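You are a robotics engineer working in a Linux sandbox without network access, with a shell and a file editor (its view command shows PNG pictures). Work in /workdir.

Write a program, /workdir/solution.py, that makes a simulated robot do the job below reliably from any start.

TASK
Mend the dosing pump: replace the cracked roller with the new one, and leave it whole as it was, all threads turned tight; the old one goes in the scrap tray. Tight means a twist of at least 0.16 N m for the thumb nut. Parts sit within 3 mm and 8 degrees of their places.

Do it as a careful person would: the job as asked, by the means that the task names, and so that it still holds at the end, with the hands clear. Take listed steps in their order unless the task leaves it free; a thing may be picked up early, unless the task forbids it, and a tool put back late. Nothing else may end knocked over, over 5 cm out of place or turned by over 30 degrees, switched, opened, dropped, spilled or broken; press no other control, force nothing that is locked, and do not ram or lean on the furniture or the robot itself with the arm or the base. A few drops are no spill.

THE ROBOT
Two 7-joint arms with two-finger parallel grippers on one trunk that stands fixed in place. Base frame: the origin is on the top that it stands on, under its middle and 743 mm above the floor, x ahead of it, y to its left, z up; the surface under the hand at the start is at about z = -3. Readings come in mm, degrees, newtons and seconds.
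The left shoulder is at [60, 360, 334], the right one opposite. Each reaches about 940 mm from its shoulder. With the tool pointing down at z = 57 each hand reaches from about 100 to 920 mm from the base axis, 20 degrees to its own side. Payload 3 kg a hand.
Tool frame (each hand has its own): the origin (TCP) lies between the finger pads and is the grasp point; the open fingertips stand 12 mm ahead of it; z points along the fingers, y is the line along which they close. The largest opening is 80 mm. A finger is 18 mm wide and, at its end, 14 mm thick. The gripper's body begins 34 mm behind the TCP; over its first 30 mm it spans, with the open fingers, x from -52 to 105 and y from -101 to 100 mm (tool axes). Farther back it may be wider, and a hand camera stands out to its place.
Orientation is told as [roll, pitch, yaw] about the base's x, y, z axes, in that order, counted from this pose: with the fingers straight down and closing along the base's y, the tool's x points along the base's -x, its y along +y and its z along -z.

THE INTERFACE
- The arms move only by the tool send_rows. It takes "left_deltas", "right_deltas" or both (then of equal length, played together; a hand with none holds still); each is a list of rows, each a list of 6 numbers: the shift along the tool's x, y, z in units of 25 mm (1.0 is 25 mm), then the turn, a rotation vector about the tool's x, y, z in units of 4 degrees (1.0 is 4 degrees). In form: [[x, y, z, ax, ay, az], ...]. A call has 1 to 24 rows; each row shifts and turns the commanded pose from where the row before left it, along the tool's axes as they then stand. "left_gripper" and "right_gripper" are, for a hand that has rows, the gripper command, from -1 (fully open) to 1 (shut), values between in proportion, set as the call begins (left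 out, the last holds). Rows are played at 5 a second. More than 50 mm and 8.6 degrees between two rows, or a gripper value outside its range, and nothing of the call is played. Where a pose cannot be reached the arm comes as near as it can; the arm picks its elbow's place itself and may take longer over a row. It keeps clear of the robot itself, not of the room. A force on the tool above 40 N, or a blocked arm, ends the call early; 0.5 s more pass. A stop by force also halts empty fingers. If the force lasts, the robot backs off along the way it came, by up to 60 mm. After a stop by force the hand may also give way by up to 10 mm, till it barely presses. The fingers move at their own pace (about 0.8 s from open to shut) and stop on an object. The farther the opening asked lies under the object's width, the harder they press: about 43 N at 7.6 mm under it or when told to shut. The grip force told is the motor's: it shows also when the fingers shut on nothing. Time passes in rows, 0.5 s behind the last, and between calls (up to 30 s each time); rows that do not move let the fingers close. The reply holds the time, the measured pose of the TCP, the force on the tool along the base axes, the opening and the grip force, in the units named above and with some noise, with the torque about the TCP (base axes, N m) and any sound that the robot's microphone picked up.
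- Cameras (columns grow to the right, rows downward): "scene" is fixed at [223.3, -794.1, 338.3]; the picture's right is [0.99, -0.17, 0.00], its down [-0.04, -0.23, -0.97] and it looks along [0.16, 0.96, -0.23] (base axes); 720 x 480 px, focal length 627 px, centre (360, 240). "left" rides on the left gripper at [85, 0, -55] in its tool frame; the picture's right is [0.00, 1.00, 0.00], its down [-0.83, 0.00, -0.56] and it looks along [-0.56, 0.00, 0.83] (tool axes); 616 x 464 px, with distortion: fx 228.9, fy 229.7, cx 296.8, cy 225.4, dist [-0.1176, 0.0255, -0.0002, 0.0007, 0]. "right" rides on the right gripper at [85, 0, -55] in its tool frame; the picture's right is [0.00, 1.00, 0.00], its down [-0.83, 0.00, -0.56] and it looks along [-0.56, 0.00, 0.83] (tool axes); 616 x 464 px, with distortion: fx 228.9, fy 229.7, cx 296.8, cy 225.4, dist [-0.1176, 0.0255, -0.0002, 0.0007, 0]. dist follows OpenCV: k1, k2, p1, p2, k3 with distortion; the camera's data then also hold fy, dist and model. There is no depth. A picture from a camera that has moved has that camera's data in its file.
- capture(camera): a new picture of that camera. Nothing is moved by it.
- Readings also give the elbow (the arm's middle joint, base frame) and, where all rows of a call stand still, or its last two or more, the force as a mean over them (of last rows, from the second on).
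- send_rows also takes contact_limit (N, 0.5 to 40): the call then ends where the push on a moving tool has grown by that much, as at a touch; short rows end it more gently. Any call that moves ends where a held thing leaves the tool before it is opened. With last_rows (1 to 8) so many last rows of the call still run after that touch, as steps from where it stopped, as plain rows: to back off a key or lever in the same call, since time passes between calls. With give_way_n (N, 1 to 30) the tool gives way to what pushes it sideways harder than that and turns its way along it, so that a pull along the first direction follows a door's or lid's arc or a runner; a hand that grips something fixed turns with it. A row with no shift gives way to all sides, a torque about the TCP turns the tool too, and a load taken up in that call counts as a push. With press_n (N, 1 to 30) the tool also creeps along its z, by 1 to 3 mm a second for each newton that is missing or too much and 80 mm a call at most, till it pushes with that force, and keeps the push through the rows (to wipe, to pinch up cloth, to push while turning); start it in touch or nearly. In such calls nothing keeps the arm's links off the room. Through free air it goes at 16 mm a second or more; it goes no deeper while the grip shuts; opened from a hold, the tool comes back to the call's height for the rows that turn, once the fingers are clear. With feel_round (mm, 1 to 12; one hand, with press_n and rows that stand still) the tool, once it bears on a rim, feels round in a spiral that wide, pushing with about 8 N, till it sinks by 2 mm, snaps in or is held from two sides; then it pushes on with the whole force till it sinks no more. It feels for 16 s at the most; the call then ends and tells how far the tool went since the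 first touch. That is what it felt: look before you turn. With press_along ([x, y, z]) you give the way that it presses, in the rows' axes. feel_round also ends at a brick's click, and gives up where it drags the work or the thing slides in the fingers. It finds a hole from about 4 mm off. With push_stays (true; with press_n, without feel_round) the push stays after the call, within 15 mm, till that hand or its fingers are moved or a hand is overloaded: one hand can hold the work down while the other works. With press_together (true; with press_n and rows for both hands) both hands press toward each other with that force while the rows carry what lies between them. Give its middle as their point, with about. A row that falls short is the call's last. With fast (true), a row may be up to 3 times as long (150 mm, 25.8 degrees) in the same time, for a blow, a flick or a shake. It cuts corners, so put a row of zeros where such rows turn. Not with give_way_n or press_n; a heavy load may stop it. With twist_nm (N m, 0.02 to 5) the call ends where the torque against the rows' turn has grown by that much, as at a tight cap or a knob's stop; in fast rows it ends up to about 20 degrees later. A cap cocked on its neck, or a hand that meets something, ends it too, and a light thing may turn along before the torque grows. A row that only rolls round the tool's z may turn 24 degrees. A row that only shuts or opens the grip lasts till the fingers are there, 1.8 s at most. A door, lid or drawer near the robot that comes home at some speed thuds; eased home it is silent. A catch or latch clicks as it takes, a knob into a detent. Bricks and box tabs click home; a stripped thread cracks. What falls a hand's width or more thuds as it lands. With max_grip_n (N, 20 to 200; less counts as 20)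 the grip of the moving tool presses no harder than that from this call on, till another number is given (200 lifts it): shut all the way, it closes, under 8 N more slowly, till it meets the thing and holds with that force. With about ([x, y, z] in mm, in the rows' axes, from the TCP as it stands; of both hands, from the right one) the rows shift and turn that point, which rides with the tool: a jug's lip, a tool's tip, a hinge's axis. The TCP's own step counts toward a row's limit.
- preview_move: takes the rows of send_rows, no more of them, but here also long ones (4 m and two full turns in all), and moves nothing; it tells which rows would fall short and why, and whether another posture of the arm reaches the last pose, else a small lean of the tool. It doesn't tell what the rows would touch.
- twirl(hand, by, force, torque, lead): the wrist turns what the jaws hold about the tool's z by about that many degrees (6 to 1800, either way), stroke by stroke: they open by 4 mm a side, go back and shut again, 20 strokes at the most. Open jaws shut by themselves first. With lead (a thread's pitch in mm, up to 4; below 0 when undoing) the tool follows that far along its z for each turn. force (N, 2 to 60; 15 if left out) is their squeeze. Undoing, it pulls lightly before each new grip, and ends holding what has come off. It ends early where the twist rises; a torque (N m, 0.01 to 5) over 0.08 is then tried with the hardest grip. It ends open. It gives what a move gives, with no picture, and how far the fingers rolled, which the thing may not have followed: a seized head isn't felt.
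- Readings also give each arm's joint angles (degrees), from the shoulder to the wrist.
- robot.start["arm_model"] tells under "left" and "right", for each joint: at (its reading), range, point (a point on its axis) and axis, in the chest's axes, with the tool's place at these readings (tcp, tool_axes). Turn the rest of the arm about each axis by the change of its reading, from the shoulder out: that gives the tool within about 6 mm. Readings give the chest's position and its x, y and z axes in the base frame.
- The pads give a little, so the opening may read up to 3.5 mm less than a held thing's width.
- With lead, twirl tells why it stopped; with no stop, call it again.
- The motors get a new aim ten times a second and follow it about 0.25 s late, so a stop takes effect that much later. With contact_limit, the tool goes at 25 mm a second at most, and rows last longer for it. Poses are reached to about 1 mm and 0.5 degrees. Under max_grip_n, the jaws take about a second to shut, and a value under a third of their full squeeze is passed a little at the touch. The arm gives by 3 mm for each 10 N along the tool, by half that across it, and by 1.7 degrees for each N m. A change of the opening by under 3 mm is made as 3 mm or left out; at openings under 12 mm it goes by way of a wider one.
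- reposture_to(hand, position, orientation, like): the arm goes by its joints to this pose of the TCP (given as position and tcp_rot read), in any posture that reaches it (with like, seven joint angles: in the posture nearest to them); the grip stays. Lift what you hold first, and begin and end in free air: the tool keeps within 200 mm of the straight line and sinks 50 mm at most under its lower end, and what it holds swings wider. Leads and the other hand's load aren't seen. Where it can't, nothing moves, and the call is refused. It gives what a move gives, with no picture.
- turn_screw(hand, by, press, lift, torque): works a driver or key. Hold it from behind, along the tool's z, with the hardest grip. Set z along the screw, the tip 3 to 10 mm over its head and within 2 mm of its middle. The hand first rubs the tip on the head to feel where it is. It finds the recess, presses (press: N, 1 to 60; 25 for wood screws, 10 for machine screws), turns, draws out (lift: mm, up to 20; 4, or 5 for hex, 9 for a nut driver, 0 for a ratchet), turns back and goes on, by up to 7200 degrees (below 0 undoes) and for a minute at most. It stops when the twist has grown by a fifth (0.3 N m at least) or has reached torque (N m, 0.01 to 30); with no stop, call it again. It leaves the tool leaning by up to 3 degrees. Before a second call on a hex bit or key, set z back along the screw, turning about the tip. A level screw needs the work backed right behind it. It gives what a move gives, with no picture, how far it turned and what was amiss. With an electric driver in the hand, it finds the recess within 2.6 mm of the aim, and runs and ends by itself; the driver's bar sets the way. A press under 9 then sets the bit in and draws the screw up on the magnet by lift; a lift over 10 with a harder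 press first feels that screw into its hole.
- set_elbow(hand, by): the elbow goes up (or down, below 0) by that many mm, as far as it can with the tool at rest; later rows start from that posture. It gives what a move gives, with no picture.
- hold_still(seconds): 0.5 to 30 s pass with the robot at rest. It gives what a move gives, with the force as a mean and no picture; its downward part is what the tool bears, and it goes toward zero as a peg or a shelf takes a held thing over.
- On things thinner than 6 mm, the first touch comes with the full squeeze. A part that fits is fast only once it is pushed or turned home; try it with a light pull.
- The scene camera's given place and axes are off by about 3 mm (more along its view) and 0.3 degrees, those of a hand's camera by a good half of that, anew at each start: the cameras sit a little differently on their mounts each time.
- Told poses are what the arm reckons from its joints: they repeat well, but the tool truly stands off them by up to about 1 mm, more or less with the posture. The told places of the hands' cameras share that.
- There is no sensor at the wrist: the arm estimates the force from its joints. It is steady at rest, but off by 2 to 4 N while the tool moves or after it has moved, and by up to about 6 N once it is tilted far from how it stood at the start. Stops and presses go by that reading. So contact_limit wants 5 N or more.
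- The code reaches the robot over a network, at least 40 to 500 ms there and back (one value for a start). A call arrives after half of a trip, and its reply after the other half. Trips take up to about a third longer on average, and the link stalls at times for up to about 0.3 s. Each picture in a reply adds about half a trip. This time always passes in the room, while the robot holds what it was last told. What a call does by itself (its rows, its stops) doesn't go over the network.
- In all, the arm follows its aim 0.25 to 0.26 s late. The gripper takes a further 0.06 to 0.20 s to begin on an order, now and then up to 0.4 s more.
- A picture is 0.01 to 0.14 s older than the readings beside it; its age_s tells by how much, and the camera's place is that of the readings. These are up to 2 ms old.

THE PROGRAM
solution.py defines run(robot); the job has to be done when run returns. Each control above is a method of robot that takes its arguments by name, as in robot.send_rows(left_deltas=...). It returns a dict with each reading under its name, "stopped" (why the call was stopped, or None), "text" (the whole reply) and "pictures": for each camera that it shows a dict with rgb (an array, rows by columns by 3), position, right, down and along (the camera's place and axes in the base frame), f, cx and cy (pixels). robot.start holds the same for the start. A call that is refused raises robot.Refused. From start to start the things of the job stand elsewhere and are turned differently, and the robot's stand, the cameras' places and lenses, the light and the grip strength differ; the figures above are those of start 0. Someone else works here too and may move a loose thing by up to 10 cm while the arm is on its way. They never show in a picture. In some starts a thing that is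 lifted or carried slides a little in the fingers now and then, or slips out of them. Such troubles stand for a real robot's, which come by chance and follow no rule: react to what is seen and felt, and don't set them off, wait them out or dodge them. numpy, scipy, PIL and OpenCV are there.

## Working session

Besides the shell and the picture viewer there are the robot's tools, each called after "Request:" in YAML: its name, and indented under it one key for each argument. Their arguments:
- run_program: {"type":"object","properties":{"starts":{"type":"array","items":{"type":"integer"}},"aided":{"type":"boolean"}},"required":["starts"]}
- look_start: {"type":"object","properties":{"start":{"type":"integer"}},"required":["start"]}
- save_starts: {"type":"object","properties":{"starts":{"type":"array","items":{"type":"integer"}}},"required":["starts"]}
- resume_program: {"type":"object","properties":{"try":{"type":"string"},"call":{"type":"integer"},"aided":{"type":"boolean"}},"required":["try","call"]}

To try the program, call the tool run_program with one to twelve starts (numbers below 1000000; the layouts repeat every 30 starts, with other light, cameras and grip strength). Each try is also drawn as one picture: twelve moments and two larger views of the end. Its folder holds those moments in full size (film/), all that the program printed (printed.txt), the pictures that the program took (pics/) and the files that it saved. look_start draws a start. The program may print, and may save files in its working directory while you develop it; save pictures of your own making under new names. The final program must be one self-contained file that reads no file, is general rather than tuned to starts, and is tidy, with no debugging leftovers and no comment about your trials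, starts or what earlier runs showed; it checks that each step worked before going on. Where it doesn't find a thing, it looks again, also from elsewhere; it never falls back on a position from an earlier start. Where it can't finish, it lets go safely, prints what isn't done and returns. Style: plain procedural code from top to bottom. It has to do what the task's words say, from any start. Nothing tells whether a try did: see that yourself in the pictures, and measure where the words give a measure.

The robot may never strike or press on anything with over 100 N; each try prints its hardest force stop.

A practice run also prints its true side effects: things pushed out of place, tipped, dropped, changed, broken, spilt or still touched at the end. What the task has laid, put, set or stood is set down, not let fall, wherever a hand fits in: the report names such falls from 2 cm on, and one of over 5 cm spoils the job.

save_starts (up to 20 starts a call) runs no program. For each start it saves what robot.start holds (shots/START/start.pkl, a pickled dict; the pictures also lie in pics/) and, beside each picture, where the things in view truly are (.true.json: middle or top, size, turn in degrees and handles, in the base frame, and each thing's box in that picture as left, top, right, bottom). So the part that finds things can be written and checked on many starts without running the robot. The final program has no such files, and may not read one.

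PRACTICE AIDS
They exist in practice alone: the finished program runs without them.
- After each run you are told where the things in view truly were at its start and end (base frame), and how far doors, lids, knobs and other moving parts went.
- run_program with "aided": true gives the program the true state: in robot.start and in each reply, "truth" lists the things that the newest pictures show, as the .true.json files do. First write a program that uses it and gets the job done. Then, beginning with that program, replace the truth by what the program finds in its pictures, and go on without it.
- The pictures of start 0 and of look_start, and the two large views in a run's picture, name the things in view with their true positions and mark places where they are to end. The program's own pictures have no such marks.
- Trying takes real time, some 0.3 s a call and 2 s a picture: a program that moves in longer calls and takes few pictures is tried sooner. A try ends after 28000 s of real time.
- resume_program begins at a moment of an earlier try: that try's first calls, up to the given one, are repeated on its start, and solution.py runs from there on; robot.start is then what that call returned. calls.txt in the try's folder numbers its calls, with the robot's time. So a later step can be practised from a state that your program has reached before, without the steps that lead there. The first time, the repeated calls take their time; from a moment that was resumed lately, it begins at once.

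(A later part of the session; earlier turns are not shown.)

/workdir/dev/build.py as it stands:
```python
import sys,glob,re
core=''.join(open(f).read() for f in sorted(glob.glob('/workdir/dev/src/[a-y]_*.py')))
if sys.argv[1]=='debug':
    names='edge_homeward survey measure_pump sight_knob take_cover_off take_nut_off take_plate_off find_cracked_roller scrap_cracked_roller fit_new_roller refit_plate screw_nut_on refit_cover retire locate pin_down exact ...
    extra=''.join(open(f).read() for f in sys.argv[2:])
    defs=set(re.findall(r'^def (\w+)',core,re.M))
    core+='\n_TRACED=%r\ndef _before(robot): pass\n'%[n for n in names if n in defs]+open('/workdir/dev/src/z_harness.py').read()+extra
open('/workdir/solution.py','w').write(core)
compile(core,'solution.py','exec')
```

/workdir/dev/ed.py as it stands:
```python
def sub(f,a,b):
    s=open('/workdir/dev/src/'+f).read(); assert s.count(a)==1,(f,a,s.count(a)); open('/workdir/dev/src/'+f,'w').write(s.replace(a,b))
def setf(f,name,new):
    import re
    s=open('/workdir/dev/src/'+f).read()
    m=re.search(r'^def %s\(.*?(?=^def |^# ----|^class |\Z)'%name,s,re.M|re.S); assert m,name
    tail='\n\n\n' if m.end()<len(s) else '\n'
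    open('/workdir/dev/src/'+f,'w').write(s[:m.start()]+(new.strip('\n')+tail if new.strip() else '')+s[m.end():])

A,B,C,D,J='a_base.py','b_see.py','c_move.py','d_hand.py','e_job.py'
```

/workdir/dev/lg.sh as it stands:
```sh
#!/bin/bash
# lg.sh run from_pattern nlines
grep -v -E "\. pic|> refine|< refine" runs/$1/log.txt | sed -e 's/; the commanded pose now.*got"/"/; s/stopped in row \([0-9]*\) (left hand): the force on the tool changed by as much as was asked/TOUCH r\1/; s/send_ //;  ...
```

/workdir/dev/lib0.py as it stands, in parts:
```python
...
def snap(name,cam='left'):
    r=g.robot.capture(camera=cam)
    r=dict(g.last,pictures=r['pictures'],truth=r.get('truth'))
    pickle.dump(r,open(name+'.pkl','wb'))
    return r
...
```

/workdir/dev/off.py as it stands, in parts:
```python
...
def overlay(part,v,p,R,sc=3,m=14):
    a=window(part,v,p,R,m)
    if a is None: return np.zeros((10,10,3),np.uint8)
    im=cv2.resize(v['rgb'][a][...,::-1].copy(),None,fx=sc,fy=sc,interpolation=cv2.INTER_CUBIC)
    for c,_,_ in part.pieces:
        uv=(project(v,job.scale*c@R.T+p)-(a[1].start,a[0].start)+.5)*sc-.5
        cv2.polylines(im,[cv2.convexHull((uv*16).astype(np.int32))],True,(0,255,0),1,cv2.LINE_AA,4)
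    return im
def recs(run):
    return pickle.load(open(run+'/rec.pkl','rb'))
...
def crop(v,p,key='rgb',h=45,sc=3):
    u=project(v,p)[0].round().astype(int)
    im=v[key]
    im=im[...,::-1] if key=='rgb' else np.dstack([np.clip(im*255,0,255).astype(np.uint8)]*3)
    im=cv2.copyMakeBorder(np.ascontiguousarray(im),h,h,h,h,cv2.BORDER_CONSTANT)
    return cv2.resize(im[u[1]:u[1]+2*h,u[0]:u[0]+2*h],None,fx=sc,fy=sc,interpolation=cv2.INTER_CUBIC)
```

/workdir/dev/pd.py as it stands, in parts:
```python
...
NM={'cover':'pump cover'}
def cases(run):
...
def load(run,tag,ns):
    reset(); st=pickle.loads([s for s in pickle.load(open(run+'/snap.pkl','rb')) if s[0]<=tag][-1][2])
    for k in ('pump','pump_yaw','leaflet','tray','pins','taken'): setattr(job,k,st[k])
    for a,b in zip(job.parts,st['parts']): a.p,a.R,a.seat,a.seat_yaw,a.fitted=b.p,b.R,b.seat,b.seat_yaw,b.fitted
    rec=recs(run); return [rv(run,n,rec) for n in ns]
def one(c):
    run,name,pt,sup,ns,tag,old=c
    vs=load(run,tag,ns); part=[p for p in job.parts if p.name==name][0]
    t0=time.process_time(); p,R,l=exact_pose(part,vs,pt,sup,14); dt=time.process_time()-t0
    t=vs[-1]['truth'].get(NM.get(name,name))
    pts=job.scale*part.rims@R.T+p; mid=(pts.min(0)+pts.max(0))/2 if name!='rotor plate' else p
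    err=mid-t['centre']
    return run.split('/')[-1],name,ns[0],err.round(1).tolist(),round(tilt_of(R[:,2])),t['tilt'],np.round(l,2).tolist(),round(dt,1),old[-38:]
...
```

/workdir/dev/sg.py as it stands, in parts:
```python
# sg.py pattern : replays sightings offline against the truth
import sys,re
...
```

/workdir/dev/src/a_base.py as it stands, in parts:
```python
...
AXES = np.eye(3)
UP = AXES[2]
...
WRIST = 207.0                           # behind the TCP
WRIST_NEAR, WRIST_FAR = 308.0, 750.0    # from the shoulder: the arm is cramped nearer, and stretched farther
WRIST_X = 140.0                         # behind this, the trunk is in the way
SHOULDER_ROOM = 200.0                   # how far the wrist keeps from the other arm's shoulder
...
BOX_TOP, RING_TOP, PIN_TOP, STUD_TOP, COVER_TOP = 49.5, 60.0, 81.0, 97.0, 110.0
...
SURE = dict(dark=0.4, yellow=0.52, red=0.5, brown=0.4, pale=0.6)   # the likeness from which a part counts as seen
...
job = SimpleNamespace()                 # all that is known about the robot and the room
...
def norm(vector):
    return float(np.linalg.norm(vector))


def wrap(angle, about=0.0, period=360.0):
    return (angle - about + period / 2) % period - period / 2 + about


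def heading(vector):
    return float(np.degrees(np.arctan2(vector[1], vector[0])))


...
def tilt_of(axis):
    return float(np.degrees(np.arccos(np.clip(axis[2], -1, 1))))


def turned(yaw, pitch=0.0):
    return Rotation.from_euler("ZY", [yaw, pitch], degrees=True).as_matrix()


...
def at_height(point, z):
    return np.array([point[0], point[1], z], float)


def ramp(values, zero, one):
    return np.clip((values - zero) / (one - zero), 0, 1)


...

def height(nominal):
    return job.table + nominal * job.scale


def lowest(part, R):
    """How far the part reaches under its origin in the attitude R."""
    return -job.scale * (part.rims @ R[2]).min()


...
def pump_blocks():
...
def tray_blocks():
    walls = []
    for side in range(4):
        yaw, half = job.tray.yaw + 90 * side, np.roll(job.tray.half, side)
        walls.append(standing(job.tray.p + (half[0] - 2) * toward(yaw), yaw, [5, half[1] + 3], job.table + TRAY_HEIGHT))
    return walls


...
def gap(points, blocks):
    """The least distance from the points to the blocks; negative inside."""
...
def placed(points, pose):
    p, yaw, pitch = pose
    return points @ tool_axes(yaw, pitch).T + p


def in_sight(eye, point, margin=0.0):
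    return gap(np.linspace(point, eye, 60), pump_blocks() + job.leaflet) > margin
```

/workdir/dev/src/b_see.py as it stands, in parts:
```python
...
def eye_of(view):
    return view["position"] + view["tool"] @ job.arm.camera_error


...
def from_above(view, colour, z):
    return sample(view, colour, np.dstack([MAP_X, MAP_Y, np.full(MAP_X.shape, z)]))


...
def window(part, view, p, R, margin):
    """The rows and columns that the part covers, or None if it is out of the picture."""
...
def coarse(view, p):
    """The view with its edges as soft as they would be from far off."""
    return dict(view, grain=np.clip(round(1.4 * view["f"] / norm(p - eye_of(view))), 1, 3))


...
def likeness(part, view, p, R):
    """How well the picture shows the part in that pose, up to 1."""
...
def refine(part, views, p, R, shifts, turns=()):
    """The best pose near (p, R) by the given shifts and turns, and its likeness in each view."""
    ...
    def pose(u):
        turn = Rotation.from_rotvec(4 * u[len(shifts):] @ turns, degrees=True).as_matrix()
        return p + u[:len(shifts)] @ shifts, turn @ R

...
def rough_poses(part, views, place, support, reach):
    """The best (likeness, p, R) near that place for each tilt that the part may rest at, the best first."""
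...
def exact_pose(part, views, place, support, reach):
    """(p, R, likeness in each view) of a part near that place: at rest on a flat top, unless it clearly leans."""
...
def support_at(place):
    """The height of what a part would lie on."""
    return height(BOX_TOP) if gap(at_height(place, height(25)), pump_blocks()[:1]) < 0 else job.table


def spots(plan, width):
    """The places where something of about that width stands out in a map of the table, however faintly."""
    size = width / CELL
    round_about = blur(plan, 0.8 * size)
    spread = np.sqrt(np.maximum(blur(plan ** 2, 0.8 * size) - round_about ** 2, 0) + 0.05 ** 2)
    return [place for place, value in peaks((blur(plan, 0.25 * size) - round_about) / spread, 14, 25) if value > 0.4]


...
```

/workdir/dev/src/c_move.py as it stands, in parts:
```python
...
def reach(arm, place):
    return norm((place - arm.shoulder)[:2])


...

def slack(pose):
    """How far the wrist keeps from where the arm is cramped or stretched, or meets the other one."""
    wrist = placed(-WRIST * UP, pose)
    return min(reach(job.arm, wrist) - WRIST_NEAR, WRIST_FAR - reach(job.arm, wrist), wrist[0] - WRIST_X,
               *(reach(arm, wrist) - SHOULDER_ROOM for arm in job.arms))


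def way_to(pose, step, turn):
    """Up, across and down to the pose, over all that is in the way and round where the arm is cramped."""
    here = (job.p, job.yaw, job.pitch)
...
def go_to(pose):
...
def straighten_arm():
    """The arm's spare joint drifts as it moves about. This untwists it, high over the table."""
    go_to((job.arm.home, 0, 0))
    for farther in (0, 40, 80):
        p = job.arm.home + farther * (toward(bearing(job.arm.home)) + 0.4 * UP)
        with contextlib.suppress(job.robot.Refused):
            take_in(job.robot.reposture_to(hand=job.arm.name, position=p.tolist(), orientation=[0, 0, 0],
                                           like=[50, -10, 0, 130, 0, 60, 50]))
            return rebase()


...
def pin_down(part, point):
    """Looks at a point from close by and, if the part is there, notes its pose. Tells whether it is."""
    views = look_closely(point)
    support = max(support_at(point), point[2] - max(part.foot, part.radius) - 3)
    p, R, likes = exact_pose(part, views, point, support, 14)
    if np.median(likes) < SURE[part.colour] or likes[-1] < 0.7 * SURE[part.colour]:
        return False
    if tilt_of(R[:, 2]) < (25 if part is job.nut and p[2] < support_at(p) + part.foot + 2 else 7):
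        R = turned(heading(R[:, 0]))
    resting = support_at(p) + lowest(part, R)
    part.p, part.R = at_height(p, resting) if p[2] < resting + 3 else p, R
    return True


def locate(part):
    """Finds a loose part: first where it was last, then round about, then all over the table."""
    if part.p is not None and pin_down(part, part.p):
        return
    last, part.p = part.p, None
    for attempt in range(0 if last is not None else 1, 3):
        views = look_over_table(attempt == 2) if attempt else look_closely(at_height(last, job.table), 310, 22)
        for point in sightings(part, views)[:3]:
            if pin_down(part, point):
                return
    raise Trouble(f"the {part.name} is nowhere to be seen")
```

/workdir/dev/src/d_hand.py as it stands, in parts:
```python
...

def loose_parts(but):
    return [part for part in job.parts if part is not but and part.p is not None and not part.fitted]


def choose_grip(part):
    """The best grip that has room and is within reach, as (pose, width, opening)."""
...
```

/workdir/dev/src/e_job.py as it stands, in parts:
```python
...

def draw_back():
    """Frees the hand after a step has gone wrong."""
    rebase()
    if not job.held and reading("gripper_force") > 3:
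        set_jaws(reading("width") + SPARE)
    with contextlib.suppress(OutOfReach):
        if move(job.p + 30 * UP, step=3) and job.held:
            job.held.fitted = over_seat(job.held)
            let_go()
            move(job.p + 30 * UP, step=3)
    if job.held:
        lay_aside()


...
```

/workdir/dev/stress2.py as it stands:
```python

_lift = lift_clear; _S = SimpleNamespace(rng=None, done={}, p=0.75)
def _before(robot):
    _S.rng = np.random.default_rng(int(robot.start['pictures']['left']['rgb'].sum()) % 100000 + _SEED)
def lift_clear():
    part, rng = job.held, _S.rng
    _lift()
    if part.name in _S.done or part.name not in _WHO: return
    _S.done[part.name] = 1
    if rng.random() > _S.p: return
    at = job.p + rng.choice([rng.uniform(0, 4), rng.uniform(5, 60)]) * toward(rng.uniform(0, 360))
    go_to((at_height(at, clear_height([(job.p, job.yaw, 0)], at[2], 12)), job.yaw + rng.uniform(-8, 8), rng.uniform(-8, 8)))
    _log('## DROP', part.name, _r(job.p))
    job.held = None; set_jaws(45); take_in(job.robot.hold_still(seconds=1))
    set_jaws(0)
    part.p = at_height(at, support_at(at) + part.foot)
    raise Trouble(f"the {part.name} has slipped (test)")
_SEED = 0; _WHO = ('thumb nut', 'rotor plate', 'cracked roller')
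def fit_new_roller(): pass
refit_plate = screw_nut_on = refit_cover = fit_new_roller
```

```bash
cd /workdir/dev && cat > /tmp/p70.py <<'E'
exec(open('ed.py').read())
setf(C,'slack','''
def slack(pose):
    """How far the wrist keeps from where the arm is cramped or stretched, or meets the other one."""
    wrist = placed(-WRIST * UP, pose)
    out = reach(job.arm, wrist)
    leaning_out = max(0, reach(job.arm, pose[0]) - out)
    return min(out - WRIST_NEAR - 0.7 * leaning_out, WRIST_FAR - out, wrist[0] - WRIST_X,
               *(reach(arm, wrist) - SHOULDER_ROOM for arm in job.arms))
''')
sub(C,'''    go_to((job.arm.home, 0, 0))
    for farther''','''    try:
        go_to((job.arm.home, 0, 0))
    except OutOfReach:
        if job.p[2] < height(200):
            raise
    for farther''')
sub(J,'''                draw_back()
                job.tangled = False
''','''                draw_back()
                job.tangled = False
                straighten_arm()
''')
setf(B,'sightings','''
def over_head(place):
    return norm((place - job.pump)[:2]) < 45


def is_another(part, p):
    """Whether what looks like the part at that point is known to be something else."""
    rollers = [pin for pin in job.pins if part is job.new and norm(pin - part.seat) > 1]
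    return gap(p, sum(map(part_blocks, loose_parts(part)), [])) < 2 or any(norm(p - pin) < 12 for pin in rollers)


def sightings(part, views):
    """The places where the pictures seem to show a loose part, the likeliest first."""
    seeds, found = [], []
    for view, level, rise in itertools.product(views, (0, BOX_TOP, PIN_TOP), {part.foot, part.radius}):
        support = height(level)
        for place in spots(from_above(view, part.colour, support + rise), part.width):
            point = at_height(place, support + rise)
            borne = over_head(place) if level == PIN_TOP else support_at(place) == support
            if borne and in_sight(eye_of(view), point + 8 * UP) and all(norm(point - seed) > 10 for seed, _ in seeds):
                seeds.append((point, support))
    for seed, support in seeds:
        seen = [view for view in views if in_sight(eye_of(view), seed + 8 * UP) and window(part, view, seed, AXES, 0)]
        if not seen:
            continue
        like, p, R = rough_poses(part, seen, seed, support, 8)[0]
        resting = -12 < p[2] - lowest(part, R) - support_at(p) < (60 if over_head(p) else 25)
        if like > 0.4 and resting and gap(p, tray_blocks()) > 0 and not is_another(part, p):
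            found.append((like * min(len(seen), 3) ** 0.3, p))
    places = []
    for _, p in sorted(found, key=lambda item: -item[0]):
        if all(norm(p - other) > 20 for other in places):
            places.append(p)
    return places
''')
sub(C,'''likes[-1] < 0.7 * SURE[part.colour]:
        return False''','''likes[-1] < 0.7 * SURE[part.colour] or is_another(part, p):
        return False''')
setf(D,'loose_parts','')
sub(A,'''def height(nominal):''','''def loose_parts(but):
    return [part for part in job.parts if part is not but and part.p is not None and not part.fitted]


def height(nominal):''')
E
python /tmp/p70.py; cat sg.py
```

```text
# sg.py pattern : replays sightings offline against the truth
import sys,re
_m=__name__; __name__='x'
exec(open('/workdir/dev/pd.py').read()); __name__=_m
def scases(run):
    L=open(run+'/log.txt').read().split('\n'); out=[]; tag=0; pics=[]
    for i,l in enumerate(L):
        m=re.search(r'@(\d+)$',l)
        if m: tag=int(m[1]); pics=[]
        if re.search('< pin_down|< sightings',l): pics=[]
        m=re.search(r'\. pic (\d+)',l)
        if m: pics.append(int(m[1]))
        m=re.match(r'\s*> sightings (.*?) \[view',l)
        if m and tag>12: out.append((run,m[1],list(pics),tag))
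    return out
def sone(c):
    run,name,ns,tag=c
    vs=load(run,tag,ns); part=[p for p in job.parts if p.name==name][0]; part.p=None
    t0=time.process_time(); s=sightings(part,vs); dt=time.process_time()-t0
    t=vs[-1]['truth'].get(NM.get(name,name))
    return run.split('/')[-1],name,ns,t['centre'],t['tilt'],[round(norm((p-t['centre'])[:2])) for p in s],round(dt,1)
if __name__=='__main__':
    cs=[c for r in sorted(glob.glob('/workdir/runs/'+sys.argv[1])) if glob.glob(r+'/snap.pkl') for c in scases(r)[:int(sys.argv[2])]]
    for r in Pool(2).map(sone,cs,1): print(*r)
```

```bash
cd /workdir/dev && cat > /tmp/p71.py <<'E'
exec(open('ed.py').read())
sub(B,'point + 8 * UP)','point)')
sub(B,'seed + 8 * UP)','seed)')
sub(A,'pump_blocks() + job.leaflet) > margin','pump_blocks()[:-1] + job.leaflet) > margin')
E
python /tmp/p71.py; time python sg.py '040_*' 3; python sg.py '03[68]_*' 3
```

```text
040_start100 rotor plate [23, 24, 25] [438.0, -27.0, -2.0] 0 [] 0.6
040_start100 rotor plate [26, 27, 28, 29] [438.0, -27.0, -2.0] 0 [7] 2.4
040_start101 cracked roller [25, 26, 27] [209.0, 32.0, 7.0] 90 [1, 232] 1.3
040_start101 cracked roller [39, 40, 41] [209.0, 32.0, 7.0] 90 [] 0.9
040_start101 cracked roller [42, 43, 44, 45] [209.0, 32.0, 7.0] 90 [] 1.2
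040_start102 thumb nut [20, 21, 22] [172.0, 115.0, 2.0] 0 [244, 293, 320] 1.9
040_start102 thumb nut [32, 33, 34, 35] [172.0, 115.0, 2.0] 0 [361, 243, 277, 5] 2.6
040_start102 thumb nut [45, 46, 47, 48, 49] [172.0, 115.0, 2.0] 0 [2, 245, 359, 281, 301, 332] 3.4
040_start103 rotor plate [23, 24, 25] [563.0, -20.0, 4.0] 0 [3] 1.4
040_start103 cracked roller [35, 36, 37] [406.0, 24.0, 6.0] 90 [1, 52, 153] 1.4
040_start104 thumb nut [19, 20, 21] [343.0, -1.0, 100.0] 0 [1, 235, 237, 309, 328, 284, 326, 298] 1.7
040_start104 thumb nut [31, 32, 33, 34] [343.0, -1.0, 100.0] 0 [229, 5, 330, 238, 260, 298, 291] 2.2
040_start104 thumb nut [44, 45, 46, 47, 48] [343.0, -1.0, 100.0] 0 [333, 230, 1, 239] 2.6
040_start105 thumb nut [19, 20, 21] [317.0, 59.0, 98.0] 0 [1, 241, 247, 324, 297, 328, 285] 1.8
040_start105 thumb nut [31, 32, 33, 34] [317.0, 59.0, 98.0] 0 [328, 239, 324, 245] 2.7
040_start105 thumb nut [44, 45, 46, 47, 48] [317.0, 59.0, 98.0] 0 [240, 4, 244] 3.2
040_start106 rotor plate [22, 23, 24] [287.0, -130.0, 7.0] 180 [5] 1.7
040_start106 cracked roller [34, 35, 36] [294.0, -31.0, 66.0] 26 [] 1.0
040_start106 cracked roller [37, 38, 39, 40] [294.0, -31.0, 66.0] 26 [] 1.0
036_start100 cover [13, 14, 15] [413.0, 147.0, 28.0] 0 [1] 3.3
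036_start109 new roller [41, 42, 43] [445.0, -173.0, 3.0] 0 [1, 155] 1.1
036_start110 rotor plate [44, 45, 46] [157.0, 276.0, 1.0] 0 [7] 1.0
038_start110 rotor plate [40, 41, 42] [287.0, -17.0, 1.0] 0 [4] 1.6
038_start113 new roller [41, 42, 43] [409.0, -84.0, 4.0] 0 [1, 108] 1.5
038_start114 cover [68, 69, 70] [455.0, -73.0, 37.0] 0 [1] 3.5
038_start115 thumb nut [52, 53, 54] [170.0, -27.0, 2.0] 0 [2, 141, 264, 175] 1.5
038_start117 cover [61, 62, 63] [254.0, -55.0, 31.0] 0 [2] 4.8
038_start118 new roller [39, 40, 41] [379.0, 85.0, 9.0] 0 [1, 158, 82] 1.4
038_start119 rotor plate [45, 46, 47] [328.0, 285.0, 3.0] 0 [6] 1.8
real	0m19.988s
user	0m37.986s
sys	0m0.459s
```

```bash
cd /workdir/dev && cat > /tmp/p72.py <<'E'
exec(open('ed.py').read())
sub(B,'''        if like > 0.4 and resting and gap(p, tray_blocks()) > 0 and not is_another(part, p):
            found.append((like * min(len(seen), 3) ** 0.3, p))
''','''        off_tray = gap(p, tray_blocks())
        if like > 0.4 and resting and off_tray > 0 and not is_another(part, p):
            found.append((like * min(len(seen), 3) ** 0.3 * ramp(off_tray, -25, 25), p))
''')
sub(C,'sightings(part, views)[:3]','sightings(part, views)[:4]')
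E
python /tmp/p72.py; python sg.py '040_start10[245]' 3; python build.py debug stress2.py
```

```text
040_start102 thumb nut [20, 21, 22] [172.0, 115.0, 2.0] 0 [247, 320, 293] 1.7
040_start102 thumb nut [32, 33, 34, 35] [172.0, 115.0, 2.0] 0 [5, 242, 361, 277] 2.4
040_start102 thumb nut [45, 46, 47, 48, 49] [172.0, 115.0, 2.0] 0 [2, 245, 359, 281, 332, 301] 3.1
040_start104 thumb nut [19, 20, 21] [343.0, -1.0, 100.0] 0 [1, 235, 237, 309, 284, 328, 326, 298] 1.6
040_start104 thumb nut [31, 32, 33, 34] [343.0, -1.0, 100.0] 0 [5, 229, 236, 330, 260, 298, 291] 2.0
040_start104 thumb nut [44, 45, 46, 47, 48] [343.0, -1.0, 100.0] 0 [1, 230, 239, 333] 2.4
040_start105 thumb nut [19, 20, 21] [317.0, 59.0, 98.0] 0 [1, 230, 297, 247, 324, 251, 328, 285] 1.6
040_start105 thumb nut [31, 32, 33, 34] [317.0, 59.0, 98.0] 0 [237, 239, 328, 324] 2.5
040_start105 thumb nut [44, 45, 46, 47, 48] [317.0, 59.0, 98.0] 0 [4, 240, 236] 2.9
```

Request:
run_program:
  starts: [101,104,105,123,124,125]
  aided: true

```text
start 101: the program ran to its end; ended at 459 s after 236 calls; force stops 0; side effects: none; picture: runs/041_start101/film.png
truly, at the start (base frame, mm): new roller middle [401.0, 152.0, 8.0], turned 134.0 degrees; pump roller middle [293.0, 80.0, 58.0], turned -92.0 degrees; pump roller middle [293.0, 111.0, 58.0], turned -92.0 degrees; rotor plate middle [280.0, 96.0, 76.0], turned -92.0 degrees; thumb nut middle [284.0, 96.0, 88.0], turned -92.0 degrees; pump cover middle [284.0, 96.0, 82.0], turned -92.0 degrees; cracked roller middle [267.0, 96.0, 58.0], turned -92.0 degrees; scrap top [276.0, -184.0, 2.0], turned -95.0 degrees; leaflet middle [590.0, 23.0, 122.0], turned -77.0 degrees
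truly, at the end (base frame, mm): new roller middle [401.0, 152.0, 8.0], turned 134.0 degrees; pump roller middle [293.0, 80.0, 58.0], turned -92.0 degrees; pump roller middle [293.0, 111.0, 58.0], turned -92.0 degrees; rotor plate middle [325.0, 244.0, 5.0], turned -92.0 degrees; thumb nut middle [259.0, -29.0, 5.0], turned 75.0 degrees; pump cover middle [433.0, -93.0, 35.0], turned -92.0 degrees; cracked roller middle [277.0, -184.0, 11.0], turned -89.0 degrees; scrap top [276.0, -184.0, 2.0], turned -95.0 degrees; scrap tray middle [276.0, -184.0, 12.0], turned -95.0 degrees; leaflet middle [590.0, 23.0, 122.0], turned -77.0 degrees
Trying again: the cracked roller has slipped (test).
The pump is mended.
clock 458.9 cpu 15

start 104: the program ran to its end; ended at 495 s after 250 calls; force stops 0; side effects: none; picture: runs/041_start104/film.png
truly, at the start (base frame, mm): new roller middle [363.0, 312.0, 7.0], turned -153.0 degrees; pump roller middle [350.0, -18.0, 61.0], turned -96.0 degrees; pump roller middle [354.0, 14.0, 61.0], turned -96.0 degrees; rotor plate middle [338.0, 0.0, 80.0], turned -96.0 degrees; thumb nut middle [343.0, -1.0, 93.0], turned -96.0 degrees; pump cover middle [343.0, -1.0, 86.0], turned -96.0 degrees; cracked roller middle [324.0, 1.0, 61.0], turned -96.0 degrees; leaflet middle [568.0, 26.0, 130.0], turned -113.0 degrees; scrap tray middle [312.0, -279.0, 10.0], turned -99.0 degrees
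truly, at the end (base frame, mm): new roller middle [363.0, 312.0, 7.0], turned -153.0 degrees; pump roller middle [350.0, -18.0, 61.0], turned -96.0 degrees; pump roller middle [354.0, 14.0, 61.0], turned -96.0 degrees; rotor plate middle [430.0, -31.0, 10.0], turned -118.0 degrees; thumb nut middle [218.0, 6.0, 4.0], turned 144.0 degrees; pump cover middle [449.0, 215.0, 36.0], turned -126.0 degrees; cracked roller middle [313.0, -279.0, 11.0], turned -90.0 degrees; scrap top [312.0, -279.0, 0.0], turned -99.0 degrees; scrap tray middle [312.0, -279.0, 10.0], turned -99.0 degrees; leaflet middle [568.0, 26.0, 130.0], turned -113.0 degrees
Trying again: the thumb nut has slipped (test).
Trying again: the rotor plate has slipped (test).
The pump is mended.
clock 494.8 cpu 32

start 105: the program ran to its end; ended at 496 s after 258 calls; force stops 0; side effects: none; picture: runs/041_start105/film.png
truly, at the start (base frame, mm): new roller middle [267.0, -36.0, 7.0], turned 20.0 degrees; pump roller middle [326.0, 42.0, 58.0], turned -93.0 degrees; pump roller middle [327.0, 75.0, 58.0], turned -93.0 degrees; rotor plate middle [312.0, 59.0, 77.0], turned -93.0 degrees; thumb nut middle [317.0, 59.0, 91.0], turned -93.0 degrees; pump cover middle [317.0, 59.0, 83.0], turned -93.0 degrees; cracked roller middle [298.0, 60.0, 58.0], turned -93.0 degrees; scrap top [305.0, -221.0, -2.0], turned -96.0 degrees; leaflet middle [582.0, 125.0, 137.0], turned -82.0 degrees; scrap tray middle [305.0, -221.0, 7.0], turned -96.0 degrees
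truly, at the end (base frame, mm): new roller middle [267.0, -36.0, 7.0], turned 20.0 degrees; pump roller middle [326.0, 42.0, 58.0], turned -93.0 degrees; pump roller middle [327.0, 75.0, 58.0], turned -93.0 degrees; rotor plate middle [191.0, -91.0, 2.0], turned -123.0 degrees; thumb nut middle [194.0, 14.0, 1.0], turned -32.0 degrees; pump cover middle [381.0, 309.0, 34.0], turned 148.0 degrees; cracked roller middle [305.0, -220.0, 9.0], turned -88.0 degrees; scrap top [305.0, -221.0, -2.0], turned -96.0 degrees; scrap tray middle [305.0, -221.0, 7.0], turned -96.0 degrees; leaflet middle [582.0, 125.0, 137.0], turned -82.0 degrees
Trying again: the thumb nut has slipped (test).
Trying again: the cracked roller has slipped (test).
The pump is mended.
clock 495.6 cpu 22

start 123: the program ran to its end; ended at 1018 s after 689 calls; force stops 0; side effects: none; picture: runs/041_start123/film.png
truly, at the start (base frame, mm): new roller middle [371.0, 185.0, 8.0], turned 39.0 degrees; pump roller middle [332.0, 37.0, 62.0], turned -97.0 degrees; pump roller middle [336.0, 70.0, 62.0], turned -97.0 degrees; rotor plate middle [320.0, 55.0, 81.0], turned -97.0 degrees; thumb nut middle [324.0, 55.0, 95.0], turned -97.0 degrees; pump cover middle [324.0, 55.0, 87.0], turned -97.0 degrees; cracked roller middle [305.0, 57.0, 62.0], turned -97.0 degrees; scrap top [292.0, -223.0, 1.0], turned -100.0 degrees; leaflet middle [584.0, 52.0, 141.0], turned -113.0 degrees; scrap tray middle [292.0, -223.0, 11.0], turned -100.0 degrees
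truly, at the end (base frame, mm): new roller middle [371.0, 185.0, 8.0], turned 39.0 degrees; pump roller middle [332.0, 38.0, 62.0], turned -97.0 degrees; pump roller middle [336.0, 70.0, 62.0], turned -97.0 degrees; rotor plate middle [320.0, 56.0, 81.0], turned -97.0 degrees; thumb nut middle [267.0, -142.0, 12.0], turned 55.0 degrees; pump cover middle [383.0, 356.0, 37.0], turned -126.0 degrees; cracked roller middle [305.0, 57.0, 62.0], turned -97.0 degrees; scrap top [291.0, -225.0, 1.0], turned -99.0 degrees; scrap tray middle [291.0, -225.0, 11.0], turned -99.0 degrees; leaflet middle [584.0, 52.0, 141.0], turned -113.0 degrees
Trying again: the thumb nut has slipped (test).
Trying again: the thumb nut is nowhere to be seen.
Trying again: the thumb nut is nowhere to be seen.
Trying again: the thumb nut is nowhere to be seen.
Trying again: the thumb nut is nowhere to be seen.
Trying again: the thumb nut is nowhere to be seen.
Trying again: the thumb nut is nowhere to be seen.
Trying again: the thumb nut is nowhere to be seen.
Not done: taking the thumb nut off, taking the rotor plate off, finding the cracked roller, putting the cracked roller in the scrap tray, fitting the new roller, putting the rotor plate back, screwing the thumb nut tight, putting the cover back.
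clock 1017.8 cpu 159

start 124: the program ran to its end; ended at 522 s after 277 calls; force stops 0; side effects: none; picture: runs/041_start124/film.png
truly, at the start (base frame, mm): new roller middle [398.0, 304.0, 1.0], turned 160.0 degrees; pump roller middle [348.0, 49.0, 54.0], turned -88.0 degrees; pump roller middle [347.0, 81.0, 54.0], turned -88.0 degrees; rotor plate middle [334.0, 65.0, 73.0], turned -88.0 degrees; thumb nut middle [338.0, 65.0, 86.0], turned -88.0 degrees; pump cover middle [338.0, 65.0, 79.0], turned -88.0 degrees; cracked roller middle [320.0, 64.0, 54.0], turned -88.0 degrees; scrap top [347.0, -215.0, -5.0], turned -91.0 degrees; leaflet middle [627.0, 100.0, 118.0], turned -107.0 degrees; scrap tray middle [347.0, -215.0, 5.0], turned -91.0 degrees
truly, at the end (base frame, mm): 
Trying again: the rotor plate has slipped (test).
Trying again: the cracked roller has slipped (test).
The pump is mended.
clock 522.2 cpu 30

start 125: the program ran to its end; ended at 918 s after 415 calls; force stops 0; side effects: dp worn was dropped, not set down; picture: runs/041_start125/film.png
truly, at the start (base frame, mm): new roller middle [328.0, 138.0, 7.0], turned -149.0 degrees; pump roller middle [330.0, 26.0, 57.0], turned -96.0 degrees; rotor plate middle [315.0, 13.0, 75.0], turned -96.0 degrees; thumb nut middle [320.0, 12.0, 88.0], turned -96.0 degrees; pump cover middle [320.0, 12.0, 81.0], turned -96.0 degrees; cracked roller middle [302.0, 14.0, 57.0], turned -96.0 degrees; leaflet middle [533.0, -97.0, 130.0], turned -100.0 degrees
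truly, at the end (base frame, mm): new roller middle [328.0, 138.0, 7.0], turned -149.0 degrees; pump roller middle [327.0, -4.0, 57.0], turned -96.0 degrees; pump roller middle [330.0, 26.0, 57.0], turned -96.0 degrees; rotor plate middle [210.0, -120.0, 7.0], turned 50.0 degrees; thumb nut middle [216.0, -59.0, 4.0], turned 75.0 degrees; pump cover middle [424.0, 277.0, 34.0], turned -126.0 degrees; cracked roller middle [315.0, -198.0, 6.0], turned 141.0 degrees; scrap top [289.0, -266.0, 1.0], turned -99.0 degrees; scrap tray middle [289.0, -266.0, 10.0], turned -99.0 degrees; leaflet middle [533.0, -97.0, 130.0], turned -100.0 degrees
Trying again: the rotor plate has slipped (test).
Trying again: the cracked roller has slipped (test).
Trying again: the cracked roller is nowhere to be seen.
Trying again: the cracked roller is nowhere to be seen.
Trying again: the cracked roller is nowhere to be seen.
Trying again: the cracked roller is nowhere to be seen.
Trying again: the cracked roller is nowhere to be seen.
Trying again: the cracked roller is nowhere to be seen.
Trying again: the cracked roller is nowhere to be seen.
Not done: putting the cracked roller in the scrap tray, fitting the new roller, putting the rotor plate back, screwing the thumb nut tight, putting the cover back.
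clock 917.7 cpu 60
```

```bash
cd /workdir/dev && python sd.py 041 | cut -c1-300; ./lg.sh 041_start125 "DROP cracked" 400 1 170 | grep -v "^\. " | head -40; python sg.py '041_start12[35]' 4
```

```text
041_start101 OK clock 458.9 cpu 15 
   DROP cracked roller: x (239,-98,8 t90/90) (239,-98,8 t90/90) (277,-184,11 t90/90)
041_start104 OK clock 494.8 cpu 32 
   DROP thumb nut: x (343,-1,99 t0/0) (343,-1,99 t0/0) 
   DROP rotor plate: x (426,-29,7 t161/156)
041_start105 OK clock 495.6 cpu 22 
   DROP thumb nut: x (318,59,97 t0/0) (318,59,96 t0/0) 
   DROP cracked roller: (299,60,59 t0/0) (300,60,58 t0/0) (306,-220,5 t0/0)
041_start123 FAIL clock 1017.8 cpu 159 
   DROP thumb nut: x x x x x x x x x x x !the thumb nut is nowhere to be seen x x x x x x x !the thumb nut is nowhere to be seen x x x x x !the thumb nut is nowhere to be seen x x x x x x !the thumb nut is nowhere to be seen x x x x x x x !the thumb nut is nowhere to be seen x x x x x x x !the thumb
041_start124 OK clock 522.2 cpu 30 
   DROP rotor plate: x (479,21,-1 t180/145) 
   DROP cracked roller: x (80,-2,2 t0/0) (80,-2,2 t0/0) (344,-215,2 t0/0)
041_start125 FAIL clock 917.7 cpu 60 
   DROP rotor plate: x (290,-27,50 t180/177) (290,-27,50 t180/177) 
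   DROP cracked roller: x x !the cracked roller is nowhere to be seen x !the cracked roller is nowhere to be seen x !the cracked roller is nowhere to be seen x !the cracked roller is nowhere to be seen
## DROP cracked roller [308.0, -28.9, 125.1]
!! TROUBLE the cracked roller has slipped (test)
!! TROUBLE the cracked roller has slipped (test)
> draw_back @203
> straighten_arm @205
> scrap_cracked_roller @208
> locate cracked roller @208
> pin_down cracked roller [308.0, -28.9, 54.5] 
> exact_pose cracked roller [view,view,view] [308.0, -28.9, 54.5] 43.48 14 
< exact_pose [[312.9, -22.5, 48.9],R(t90.0 y173.3),[0.27,0.00,0.26]] 
< pin_down False EST cracked roller [308.0, -28.9, 54.5] err [-7.0, 169.1, 48.5] truetilt 90
> sightings cracked roller [view,view,view] 
< sightings [[314.1, -315.0, 0.1]] 
> pin_down cracked roller [314.1, -315.0, 0.1] 
> exact_pose cracked roller [view,view,view] [314.1, -315.0, 0.1] -3.10 14 
< exact_pose [[315.5, -309.8, 8.6],R(t90.0 y-6.2),[0.30,0.31,0.17]] 
< pin_down False 
> sightings cracked roller [view,view,view,view] 
< sightings [] 
> sightings cracked roller [view,view,view,view] 
< sightings [] 
!! TROUBLE the cracked roller is nowhere to be seen
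!! TROUBLE the cracked roller is nowhere to be seen
> draw_back @251
> straighten_arm @252
> scrap_cracked_roller @255
> locate cracked roller @255
> sightings cracked roller [view,view,view,view] 
< sightings [] 
> sightings cracked roller [view,view,view,view] 
< sightings [[260.5, -217.2, 9.5]] 
> pin_down cracked roller [260.5, -217.2, 9.5] 
> exact_pose cracked roller [view,view,view] [260.5, -217.2, 9.5] -3.10 14 
< exact_pose [[261.1, -223.5, 11.0],R(t90.0 y175.0),[0.38,0.23,0.16]] 
< pin_down False 
!! TROUBLE the cracked roller is nowhere to be seen
!! TROUBLE the cracked roller is nowhere to be seen
> draw_back @282
> straighten_arm @283
> scrap_cracked_roller @286
041_start123 thumb nut [19, 20, 21] [267.0, -142.0, 12.0] 90 [80, 114, 98] 1.9
041_start123 thumb nut [31, 32, 33, 34] [267.0, -142.0, 12.0] 90 [1, 84, 148, 103, 109] 2.4
041_start123 thumb nut [47, 48, 49, 50, 51] [267.0, -142.0, 12.0] 90 [75, 1, 94] 4.0
041_start123 thumb nut [61, 62, 63, 64] [267.0, -142.0, 12.0] 90 [81, 148, 94, 118] 2.3
041_start125 rotor plate [22, 23, 24] [289.0, -23.0, 51.0] 177 [4] 2.2
041_start125 cracked roller [38, 39, 40] [315.0, -198.0, 6.0] 90 [117] 1.0
041_start125 cracked roller [44, 45, 46, 47] [315.0, -198.0, 6.0] 90 [] 1.1
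041_start125 cracked roller [48, 49, 50, 51, 52] [315.0, -198.0, 6.0] 90 [] 1.4
```

```bash
cd /workdir/dev && ./lg.sh 041_start123 "DROP thumb" 400 1 170 | grep -v "^\. " | grep -A3 "pin_down thumb nut .26[0-9].*-14" | head -12; cat > /tmp/t9.py <<'E'
exec(open('/workdir/dev/pd.py').read().split("if __name__")[0])
run='/workdir/runs/041_start125'
vs=load(run,208,[38,39,40,44,45,46,47,48,49,50,51,52]); p=np.array([315,-198,6.])
ims=[np.hstack([crop(v,p,k,h=28,sc=3) for v in [vs[i] for i in (0,1,2,5,10,11)]]) for k in ('rgb','brown')]
c=[c for c in cases('/workdir/runs/041_start123') if norm(c[2][:2]-[267,-142])<8][0]
vs=load(c[0],c[5],c[4]); p=np.array([267,-142,12.])
ims.append(np.hstack([crop(v,p,k,h=42,sc=2) for k in ('rgb','yellow') for v in vs]))
cv2.imwrite('/tmp/m.png',np.vstack(ims))
E
python /tmp/t9.py
```

```text
> pin_down thumb nut [268.0, -142.7, 10.7] 
> exact_pose thumb nut [view,view,view] [268.0, -142.7, 10.7] -2.70 14 
< exact_pose [[266.9, -141.7, 11.4],R(t90.0 y149.8),[0.59,0.41,0.43]] 
< pin_down False 
--
> pin_down thumb nut [267.4, -141.1, 9.8] 
> exact_pose thumb nut [view,view,view] [267.4, -141.1, 9.8] -2.70 14 
< exact_pose [[267.5, -141.5, 10.8],R(t90.0 y148.4),[0.57,0.42,0.48]] 
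< pin_down False 
--
> pin_down thumb nut [268.1, -142.5, 12.2] 
> exact_pose thumb nut [view,view,view] [268.1, -142.5, 12.2] -2.70 14 
```

View /tmp/m.png

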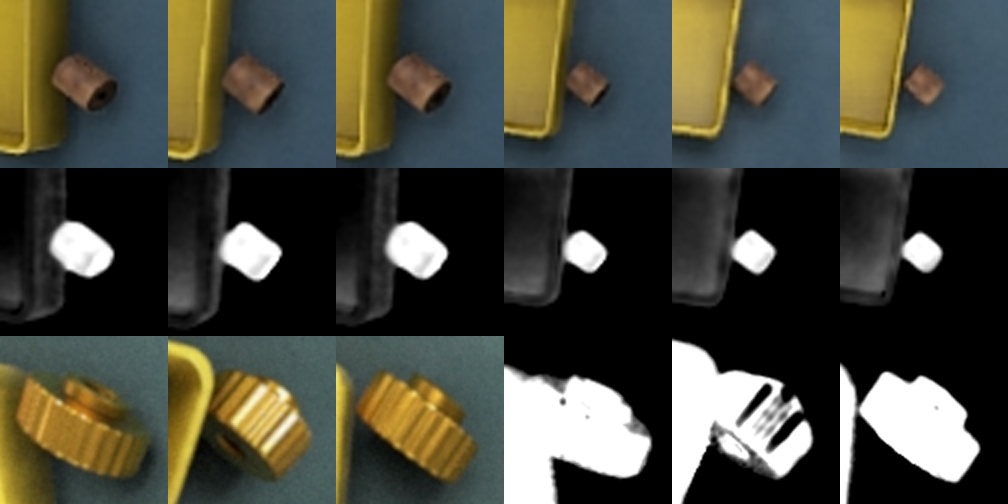

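```bash
cd /workdir/dev && cat > /tmp/t10.py <<'E'
exec(open('/workdir/dev/pd.py').read().split("if __name__")[0])
run='/workdir/runs/041_start125'
vs=load(run,208,[38,39,40]); p=np.array([315,-198,6.])
print(job.tray, gap(p,tray_blocks()), is_another(job.old,p))
for run in sorted(glob.glob('/workdir/runs/03[68]_*'))+sorted(glob.glob('/workdir/runs/04[01]_*')):
    S=pickle.load(open(run+'/snap.pkl','rb'))
    st=pickle.loads([s for s in S if s[1]=='measure_pump'][0][2]); T=None
    for n,x in recs(run):
        for t in x.get('truth') or []:
            if t['name']=='scrap tray' and T is None: T=t
    print(run[-12:], (st['tray'].p[:2]-T['centre'][:2]).round(), st['tray'].half.round(), T['size'], round(wrap(st['tray'].yaw-T['yaw'],0,90)))
E
python /tmp/t10.py
```

```text
namespace(p=array([ 289.25676727, -257.45944214,    0.        ]), yaw=80.53767776489258, half=array([61.89621735, 49.31969261])) -2.0136235084812193 False
036_start100 [-2. 20.] [46. 62.] [116.0, 94.0, 28.0] -1
036_start101 [-1.  3.] [63. 50.] [119.0, 96.0, 28.0] 0
036_start102 [1. 5.] [48. 60.] [116.0, 95.0, 26.0] 0
036_start103 [-0.  3.] [60. 48.] [119.0, 96.0, 26.0] -1
036_start104 [3. 9.] [65. 47.] [119.0, 92.0, 28.0] 0
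036_start105 [-0.  8.] [59. 48.] [111.0, 96.0, 27.0] 0
036_start106 [1. 4.] [64. 50.] [112.0, 95.0, 28.0] 1
036_start107 [1. 6.] [61. 46.] [119.0, 92.0, 27.0] 0
036_start108 [1. 6.] [48. 60.] [117.0, 95.0, 26.0] 0
036_start109 [-3.  6.] [49. 65.] [115.0, 93.0, 26.0] 0
036_start110 [0. 3.] [46. 57.] [112.0, 94.0, 27.0] 2
036_start111 [ 4. 10.] [50. 62.] [112.0, 96.0, 27.0] -3
038_start110 [0. 3.] [46. 57.] [112.0, 94.0, 27.0] 2
038_start112 [2. 5.] [60. 49.] [116.0, 98.0, 26.0] -1
038_start113 [2. 8.] [50. 58.] [113.0, 99.0, 26.0] 2
038_start114 [0. 4.] [51. 62.] [112.0, 99.0, 27.0] 1
038_start115 [-1.  1.] [63. 51.] [118.0, 98.0, 27.0] 0
038_start116 [0. 6.] [62. 50.] [118.0, 97.0, 26.0] 0
038_start117 [6. 8.] [50. 62.] [119.0, 97.0, 28.0] 2
038_start118 [2. 7.] [68. 51.] [117.0, 96.0, 27.0] -1
038_start119 [1. 6.] [48. 58.] [114.0, 95.0, 27.0] -1
038_start120 [-1.  0.] [62. 51.] [116.0, 97.0, 26.0] 0
038_start121 [-2.  4.] [62. 48.] [119.0, 94.0, 27.0] 0
038_start122 [2. 8.] [63. 49.] [114.0, 95.0, 26.0] -1
040_start100 [-2. 20.] [46. 62.] [116.0, 94.0, 28.0] -1
040_start101 [-1.  3.] [64. 49.] [119.0, 96.0, 28.0] 1
040_start102 [1. 5.] [48. 60.] [116.0, 95.0, 26.0] 0
040_start103 [-0.  4.] [61. 48.] [119.0, 96.0, 26.0] -1
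040_start104 [2. 9.] [65. 48.] [119.0, 92.0, 28.0] 0
040_start105 [-0.  8.] [59. 48.] [111.0, 96.0, 27.0] -1
040_start106 [1. 4.] [64. 50.] [112.0, 95.0, 28.0] 0
040_start107 [0. 6.] [61. 46.] [119.0, 92.0, 27.0] 0
041_start101 [-1.  3.] [63. 50.] [119.0, 96.0, 28.0] 0
041_start104 [2. 9.] [65. 48.] [119.0, 92.0, 28.0] 0
041_start105 [-0.  8.] [59. 48.] [111.0, 96.0, 27.0] 1
041_start123 [4. 6.] [64. 49.] [120.0, 94.0, 27.0] -1
041_start124 [-0. 12.] [50. 58.] [113.0, 97.0, 28.0] 1
041_start125 [0. 9.] [62. 49.] [113.0, 98.0, 27.0] 0
```

```bash
cd /workdir/dev && cat > /tmp/t11.py <<'E'
exec(open('/workdir/dev/pd.py').read().split("if __name__")[0])
c=[c for c in cases('/workdir/runs/041_start123') if norm(c[2][:2]-[267,-142])<8][0]
vs=load(c[0],c[5],c[4])
for l,p,R in rough_poses(job.nut,vs,c[2],c[3],14): print(round(l,2),p.round(1),tilt_of(R[:,2]),heading(R[:,2]))
p,R,l=exact_pose(job.nut,vs,c[2],c[3],14); print(p,heading(R[:,2]),l)
ims=[cv2.resize(overlay(job.nut,v,p,R),(300,300)) for v in vs]
R2=turned(180)@R
p2,R2,l2=refine(job.nut,vs,p+5*R[:,2],R2,AXES,[UP]); print(p2,l2)
ims2=[cv2.resize(overlay(job.nut,v,p2,R2),(300,300)) for v in vs]
cv2.imwrite('/tmp/m.png',np.vstack([np.hstack(ims),np.hstack(ims2)]))
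E
python /tmp/t11.py
```

```text
0.54 [ 267.1 -141.7   11.4] 90.0 -26.7610026827948
0.3 [ 271.9 -144.9    9.6] 0.0 -0.0
0.24 [ 271.7 -144.    14.3] 180.0 173.2389973172052
[ 266.88334208 -141.72548639   11.55275049] -32.92473246019785 [0.5770080089569092, 0.4066869020462036, 0.44721242785453796]
[ 270.64595263 -144.15408162   11.04392087] [0.23124092817306519, 0.22479228675365448, 0.32878535985946655]
```

View /tmp/m.png

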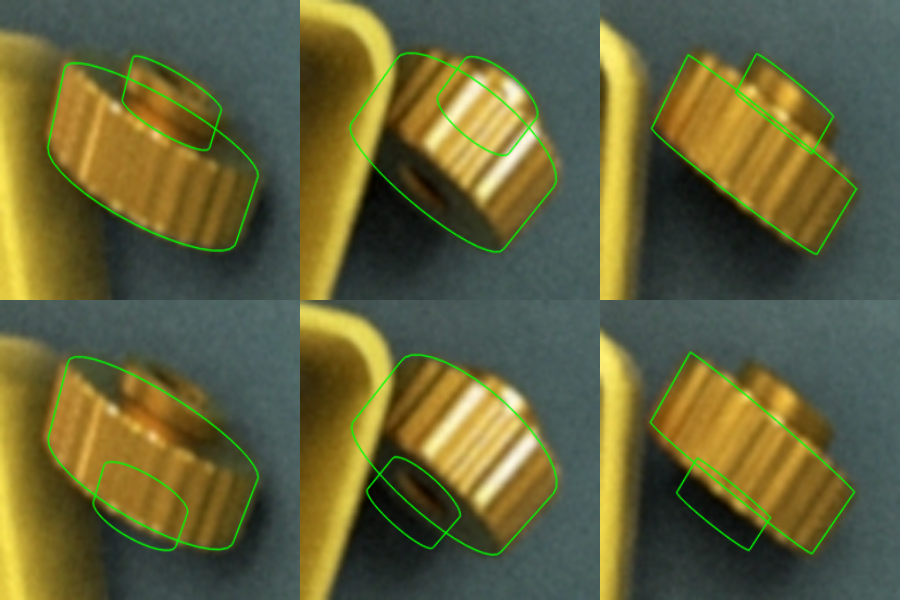

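```bash
cd /workdir/dev && cat > /tmp/t12.py <<'E'
exec(open('/workdir/dev/pd.py').read().split("if __name__")[0])
def two(c):
    run,name,pt,sup,ns,tag,old=c
    try: vs=load(run,tag,ns)
    except Exception as e: return None
    part=[p for p in job.parts if p.name==name][0]
    p,R,l=exact_pose(part,vs,pt,sup,14)
    t=vs[-1]['truth'].get(NM.get(name,name))
    lc=[likeness(part,coarse(v,p),p,R) for v in vs]
    return run[-12:],name,ns[0],norm((p-t['centre'])[:2]),t['tilt'],np.round(l,2),np.round(lc,2),round(gap(p,tray_blocks()))
cs=[]
for pat in ('04[01]_*','03[579]_*','03[68]_*'):
    for r in sorted(glob.glob('/workdir/runs/'+pat)):
        if glob.glob(r+'/snap.pkl'):
            cs+=[c for c in cases(r) if 'nut' in c[1]][:14]
print(len(cs))
res=[r for r in Pool(2).map(two,cs,1) if r]; pickle.dump(res,open('/tmp/t12.pkl','wb'))
T=[r for r in res if r[3]<5]; F=[r for r in res if r[3]>=5]
print('true',len(T)); [print(*r) for r in sorted(T,key=lambda r:np.median(r[5]))[:12]]
print('false',len(F)); [print(*r) for r in sorted(F,key=lambda r:-np.median(r[6]))[:14]]
E
time python /tmp/t12.py
```

```text
103
true 49
041_start123 thumb nut 35 0.2982730129975859 90 [0.58 0.41 0.45] [0.71 0.47 0.69] 1
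041_start123 thumb nut 55 0.669521638450835 90 [0.58 0.42 0.48] [0.7  0.49 0.7 ] 1
041_start105 thumb nut 22 0.936458279077306 0 [0.53 0.52 0.83] [0.7  0.68 0.91] 223
041_start105 thumb nut 25 0.9825151289856454 0 [0.54 0.57 0.82] [0.69 0.73 0.9 ] 223
041_start104 thumb nut 22 0.44085599208645115 0 [0.53 0.59 0.73] [0.79 0.79 0.91] 216
040_start102 thumb nut 50 0.918801678905024 0 [0.67 0.6  0.61] [0.87 0.82 0.85] 219
041_start104 thumb nut 25 0.42733483464705385 0 [0.53 0.61 0.72] [0.76 0.79 0.91] 216
/035_start32 thumb nut 22 0.44560000074907985 0 [0.62 0.63 0.8 ] [0.7  0.84 0.9 ] 328
038_start114 thumb nut 49 0.9023430693425518 0 [0.62 0.66 0.83] [0.84 0.85 0.93] 165
038_start119 thumb nut 62 0.8330114421054712 0 [0.58 0.69 0.89] [0.8  0.85 0.94] 104
038_start114 thumb nut 17 0.8509206339371077 0 [0.65 0.7  0.81] [0.86 0.87 0.93] 155
038_start120 thumb nut 50 0.9820049504540912 0 [0.81 0.7  0.61] [0.94 0.9  0.8 ] 144
false 54
040_start104 thumb nut 76 335.0315058776766 0 [0.47 0.48 0.46] [0.54 0.48 0.51] -3
040_start104 thumb nut 35 229.41926521960195 0 [0.23 0.43 0.44] [0.34 0.51 0.5 ] 7
040_start104 thumb nut 41 240.79613673678318 0 [0.43 0.48 0.49] [0.43 0.52 0.5 ] 2
040_start104 thumb nut 49 334.6522806306341 0 [0.44 0.41 0.44] [0.53 0.48 0.5 ] -2
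040_start104 thumb nut 52 229.1061040790121 0 [0.27 0.39 0.45] [0.43 0.5  0.52] 7
040_start105 thumb nut 28 327.49065803583267 0 [0.39 0.25 0.38] [0.5  0.37 0.51] -3
040_start105 thumb nut 41 327.6219920078376 0 [0.37 0.29 0.4 ] [0.5  0.38 0.55] -4
040_start105 thumb nut 62 233.31293942338453 0 [0.29 0.4  0.48] [0.36 0.5  0.55] 6
040_start102 thumb nut 42 280.24437947536285 0 [0.25 0.44 0.44] [0.36 0.5  0.49] 2
040_start104 thumb nut 25 240.60231680994139 0 [0.44 0.48 0.48] [0.44 0.51 0.49] 2
040_start104 thumb nut 38 334.69607849747297 0 [0.45 0.4  0.43] [0.53 0.47 0.49] -2
040_start104 thumb nut 55 240.12457541987482 0 [0.43 0.48 0.48] [0.43 0.53 0.49] 2
040_start104 thumb nut 65 240.87298418035022 0 [0.44 0.47 0.47] [0.44 0.52 0.49] 2
040_start104 thumb nut 62 228.93995578228936 0 [0.34 0.18 0.39] [0.48 0.39 0.49] 8
real	1m43.918s
user	3m23.583s
sys	0m1.468s
```

```bash
cd /workdir/dev && cat > /tmp/t13.py <<'E'
exec(open('/tmp/t12.py').read().split("cs=[]")[0])
cs=[]
for pat in ('04[01]_*','03[0-9]_*'):
    for r in sorted(glob.glob('/workdir/runs/'+pat)):
        if glob.glob(r+'/snap.pkl'):
            cs+=[c for c in cases(r) if 'nut' not in c[1]][:16]
print(len(cs))
res=[r for r in Pool(2).map(two,cs,1) if r]; pickle.dump(res,open('/tmp/t13.pkl','wb'))
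for nm in ('cover','rotor plate','cracked roller','new roller'):
    T=[r for r in res if r[1]==nm and r[3]<(9 if nm!='cover' else 40)]; F=[r for r in res if r[1]==nm and not any(r is t for t in T)]
    print(nm,'true',len(T)); [print(r[0],r[2],round(r[3]),*r[4:]) for r in sorted(T,key=lambda r:np.median(r[6]))[:6]]
    print('false',len(F)); [print(r[0],r[2],round(r[3]),*r[4:]) for r in sorted(F,key=lambda r:-np.median(r[6]))[:5]]
E
time python /tmp/t13.py
```

```text
526
Still running in the background as job /tmp/bash_jobs.1000/8ac2d553a7e3 (pid 7156).
```

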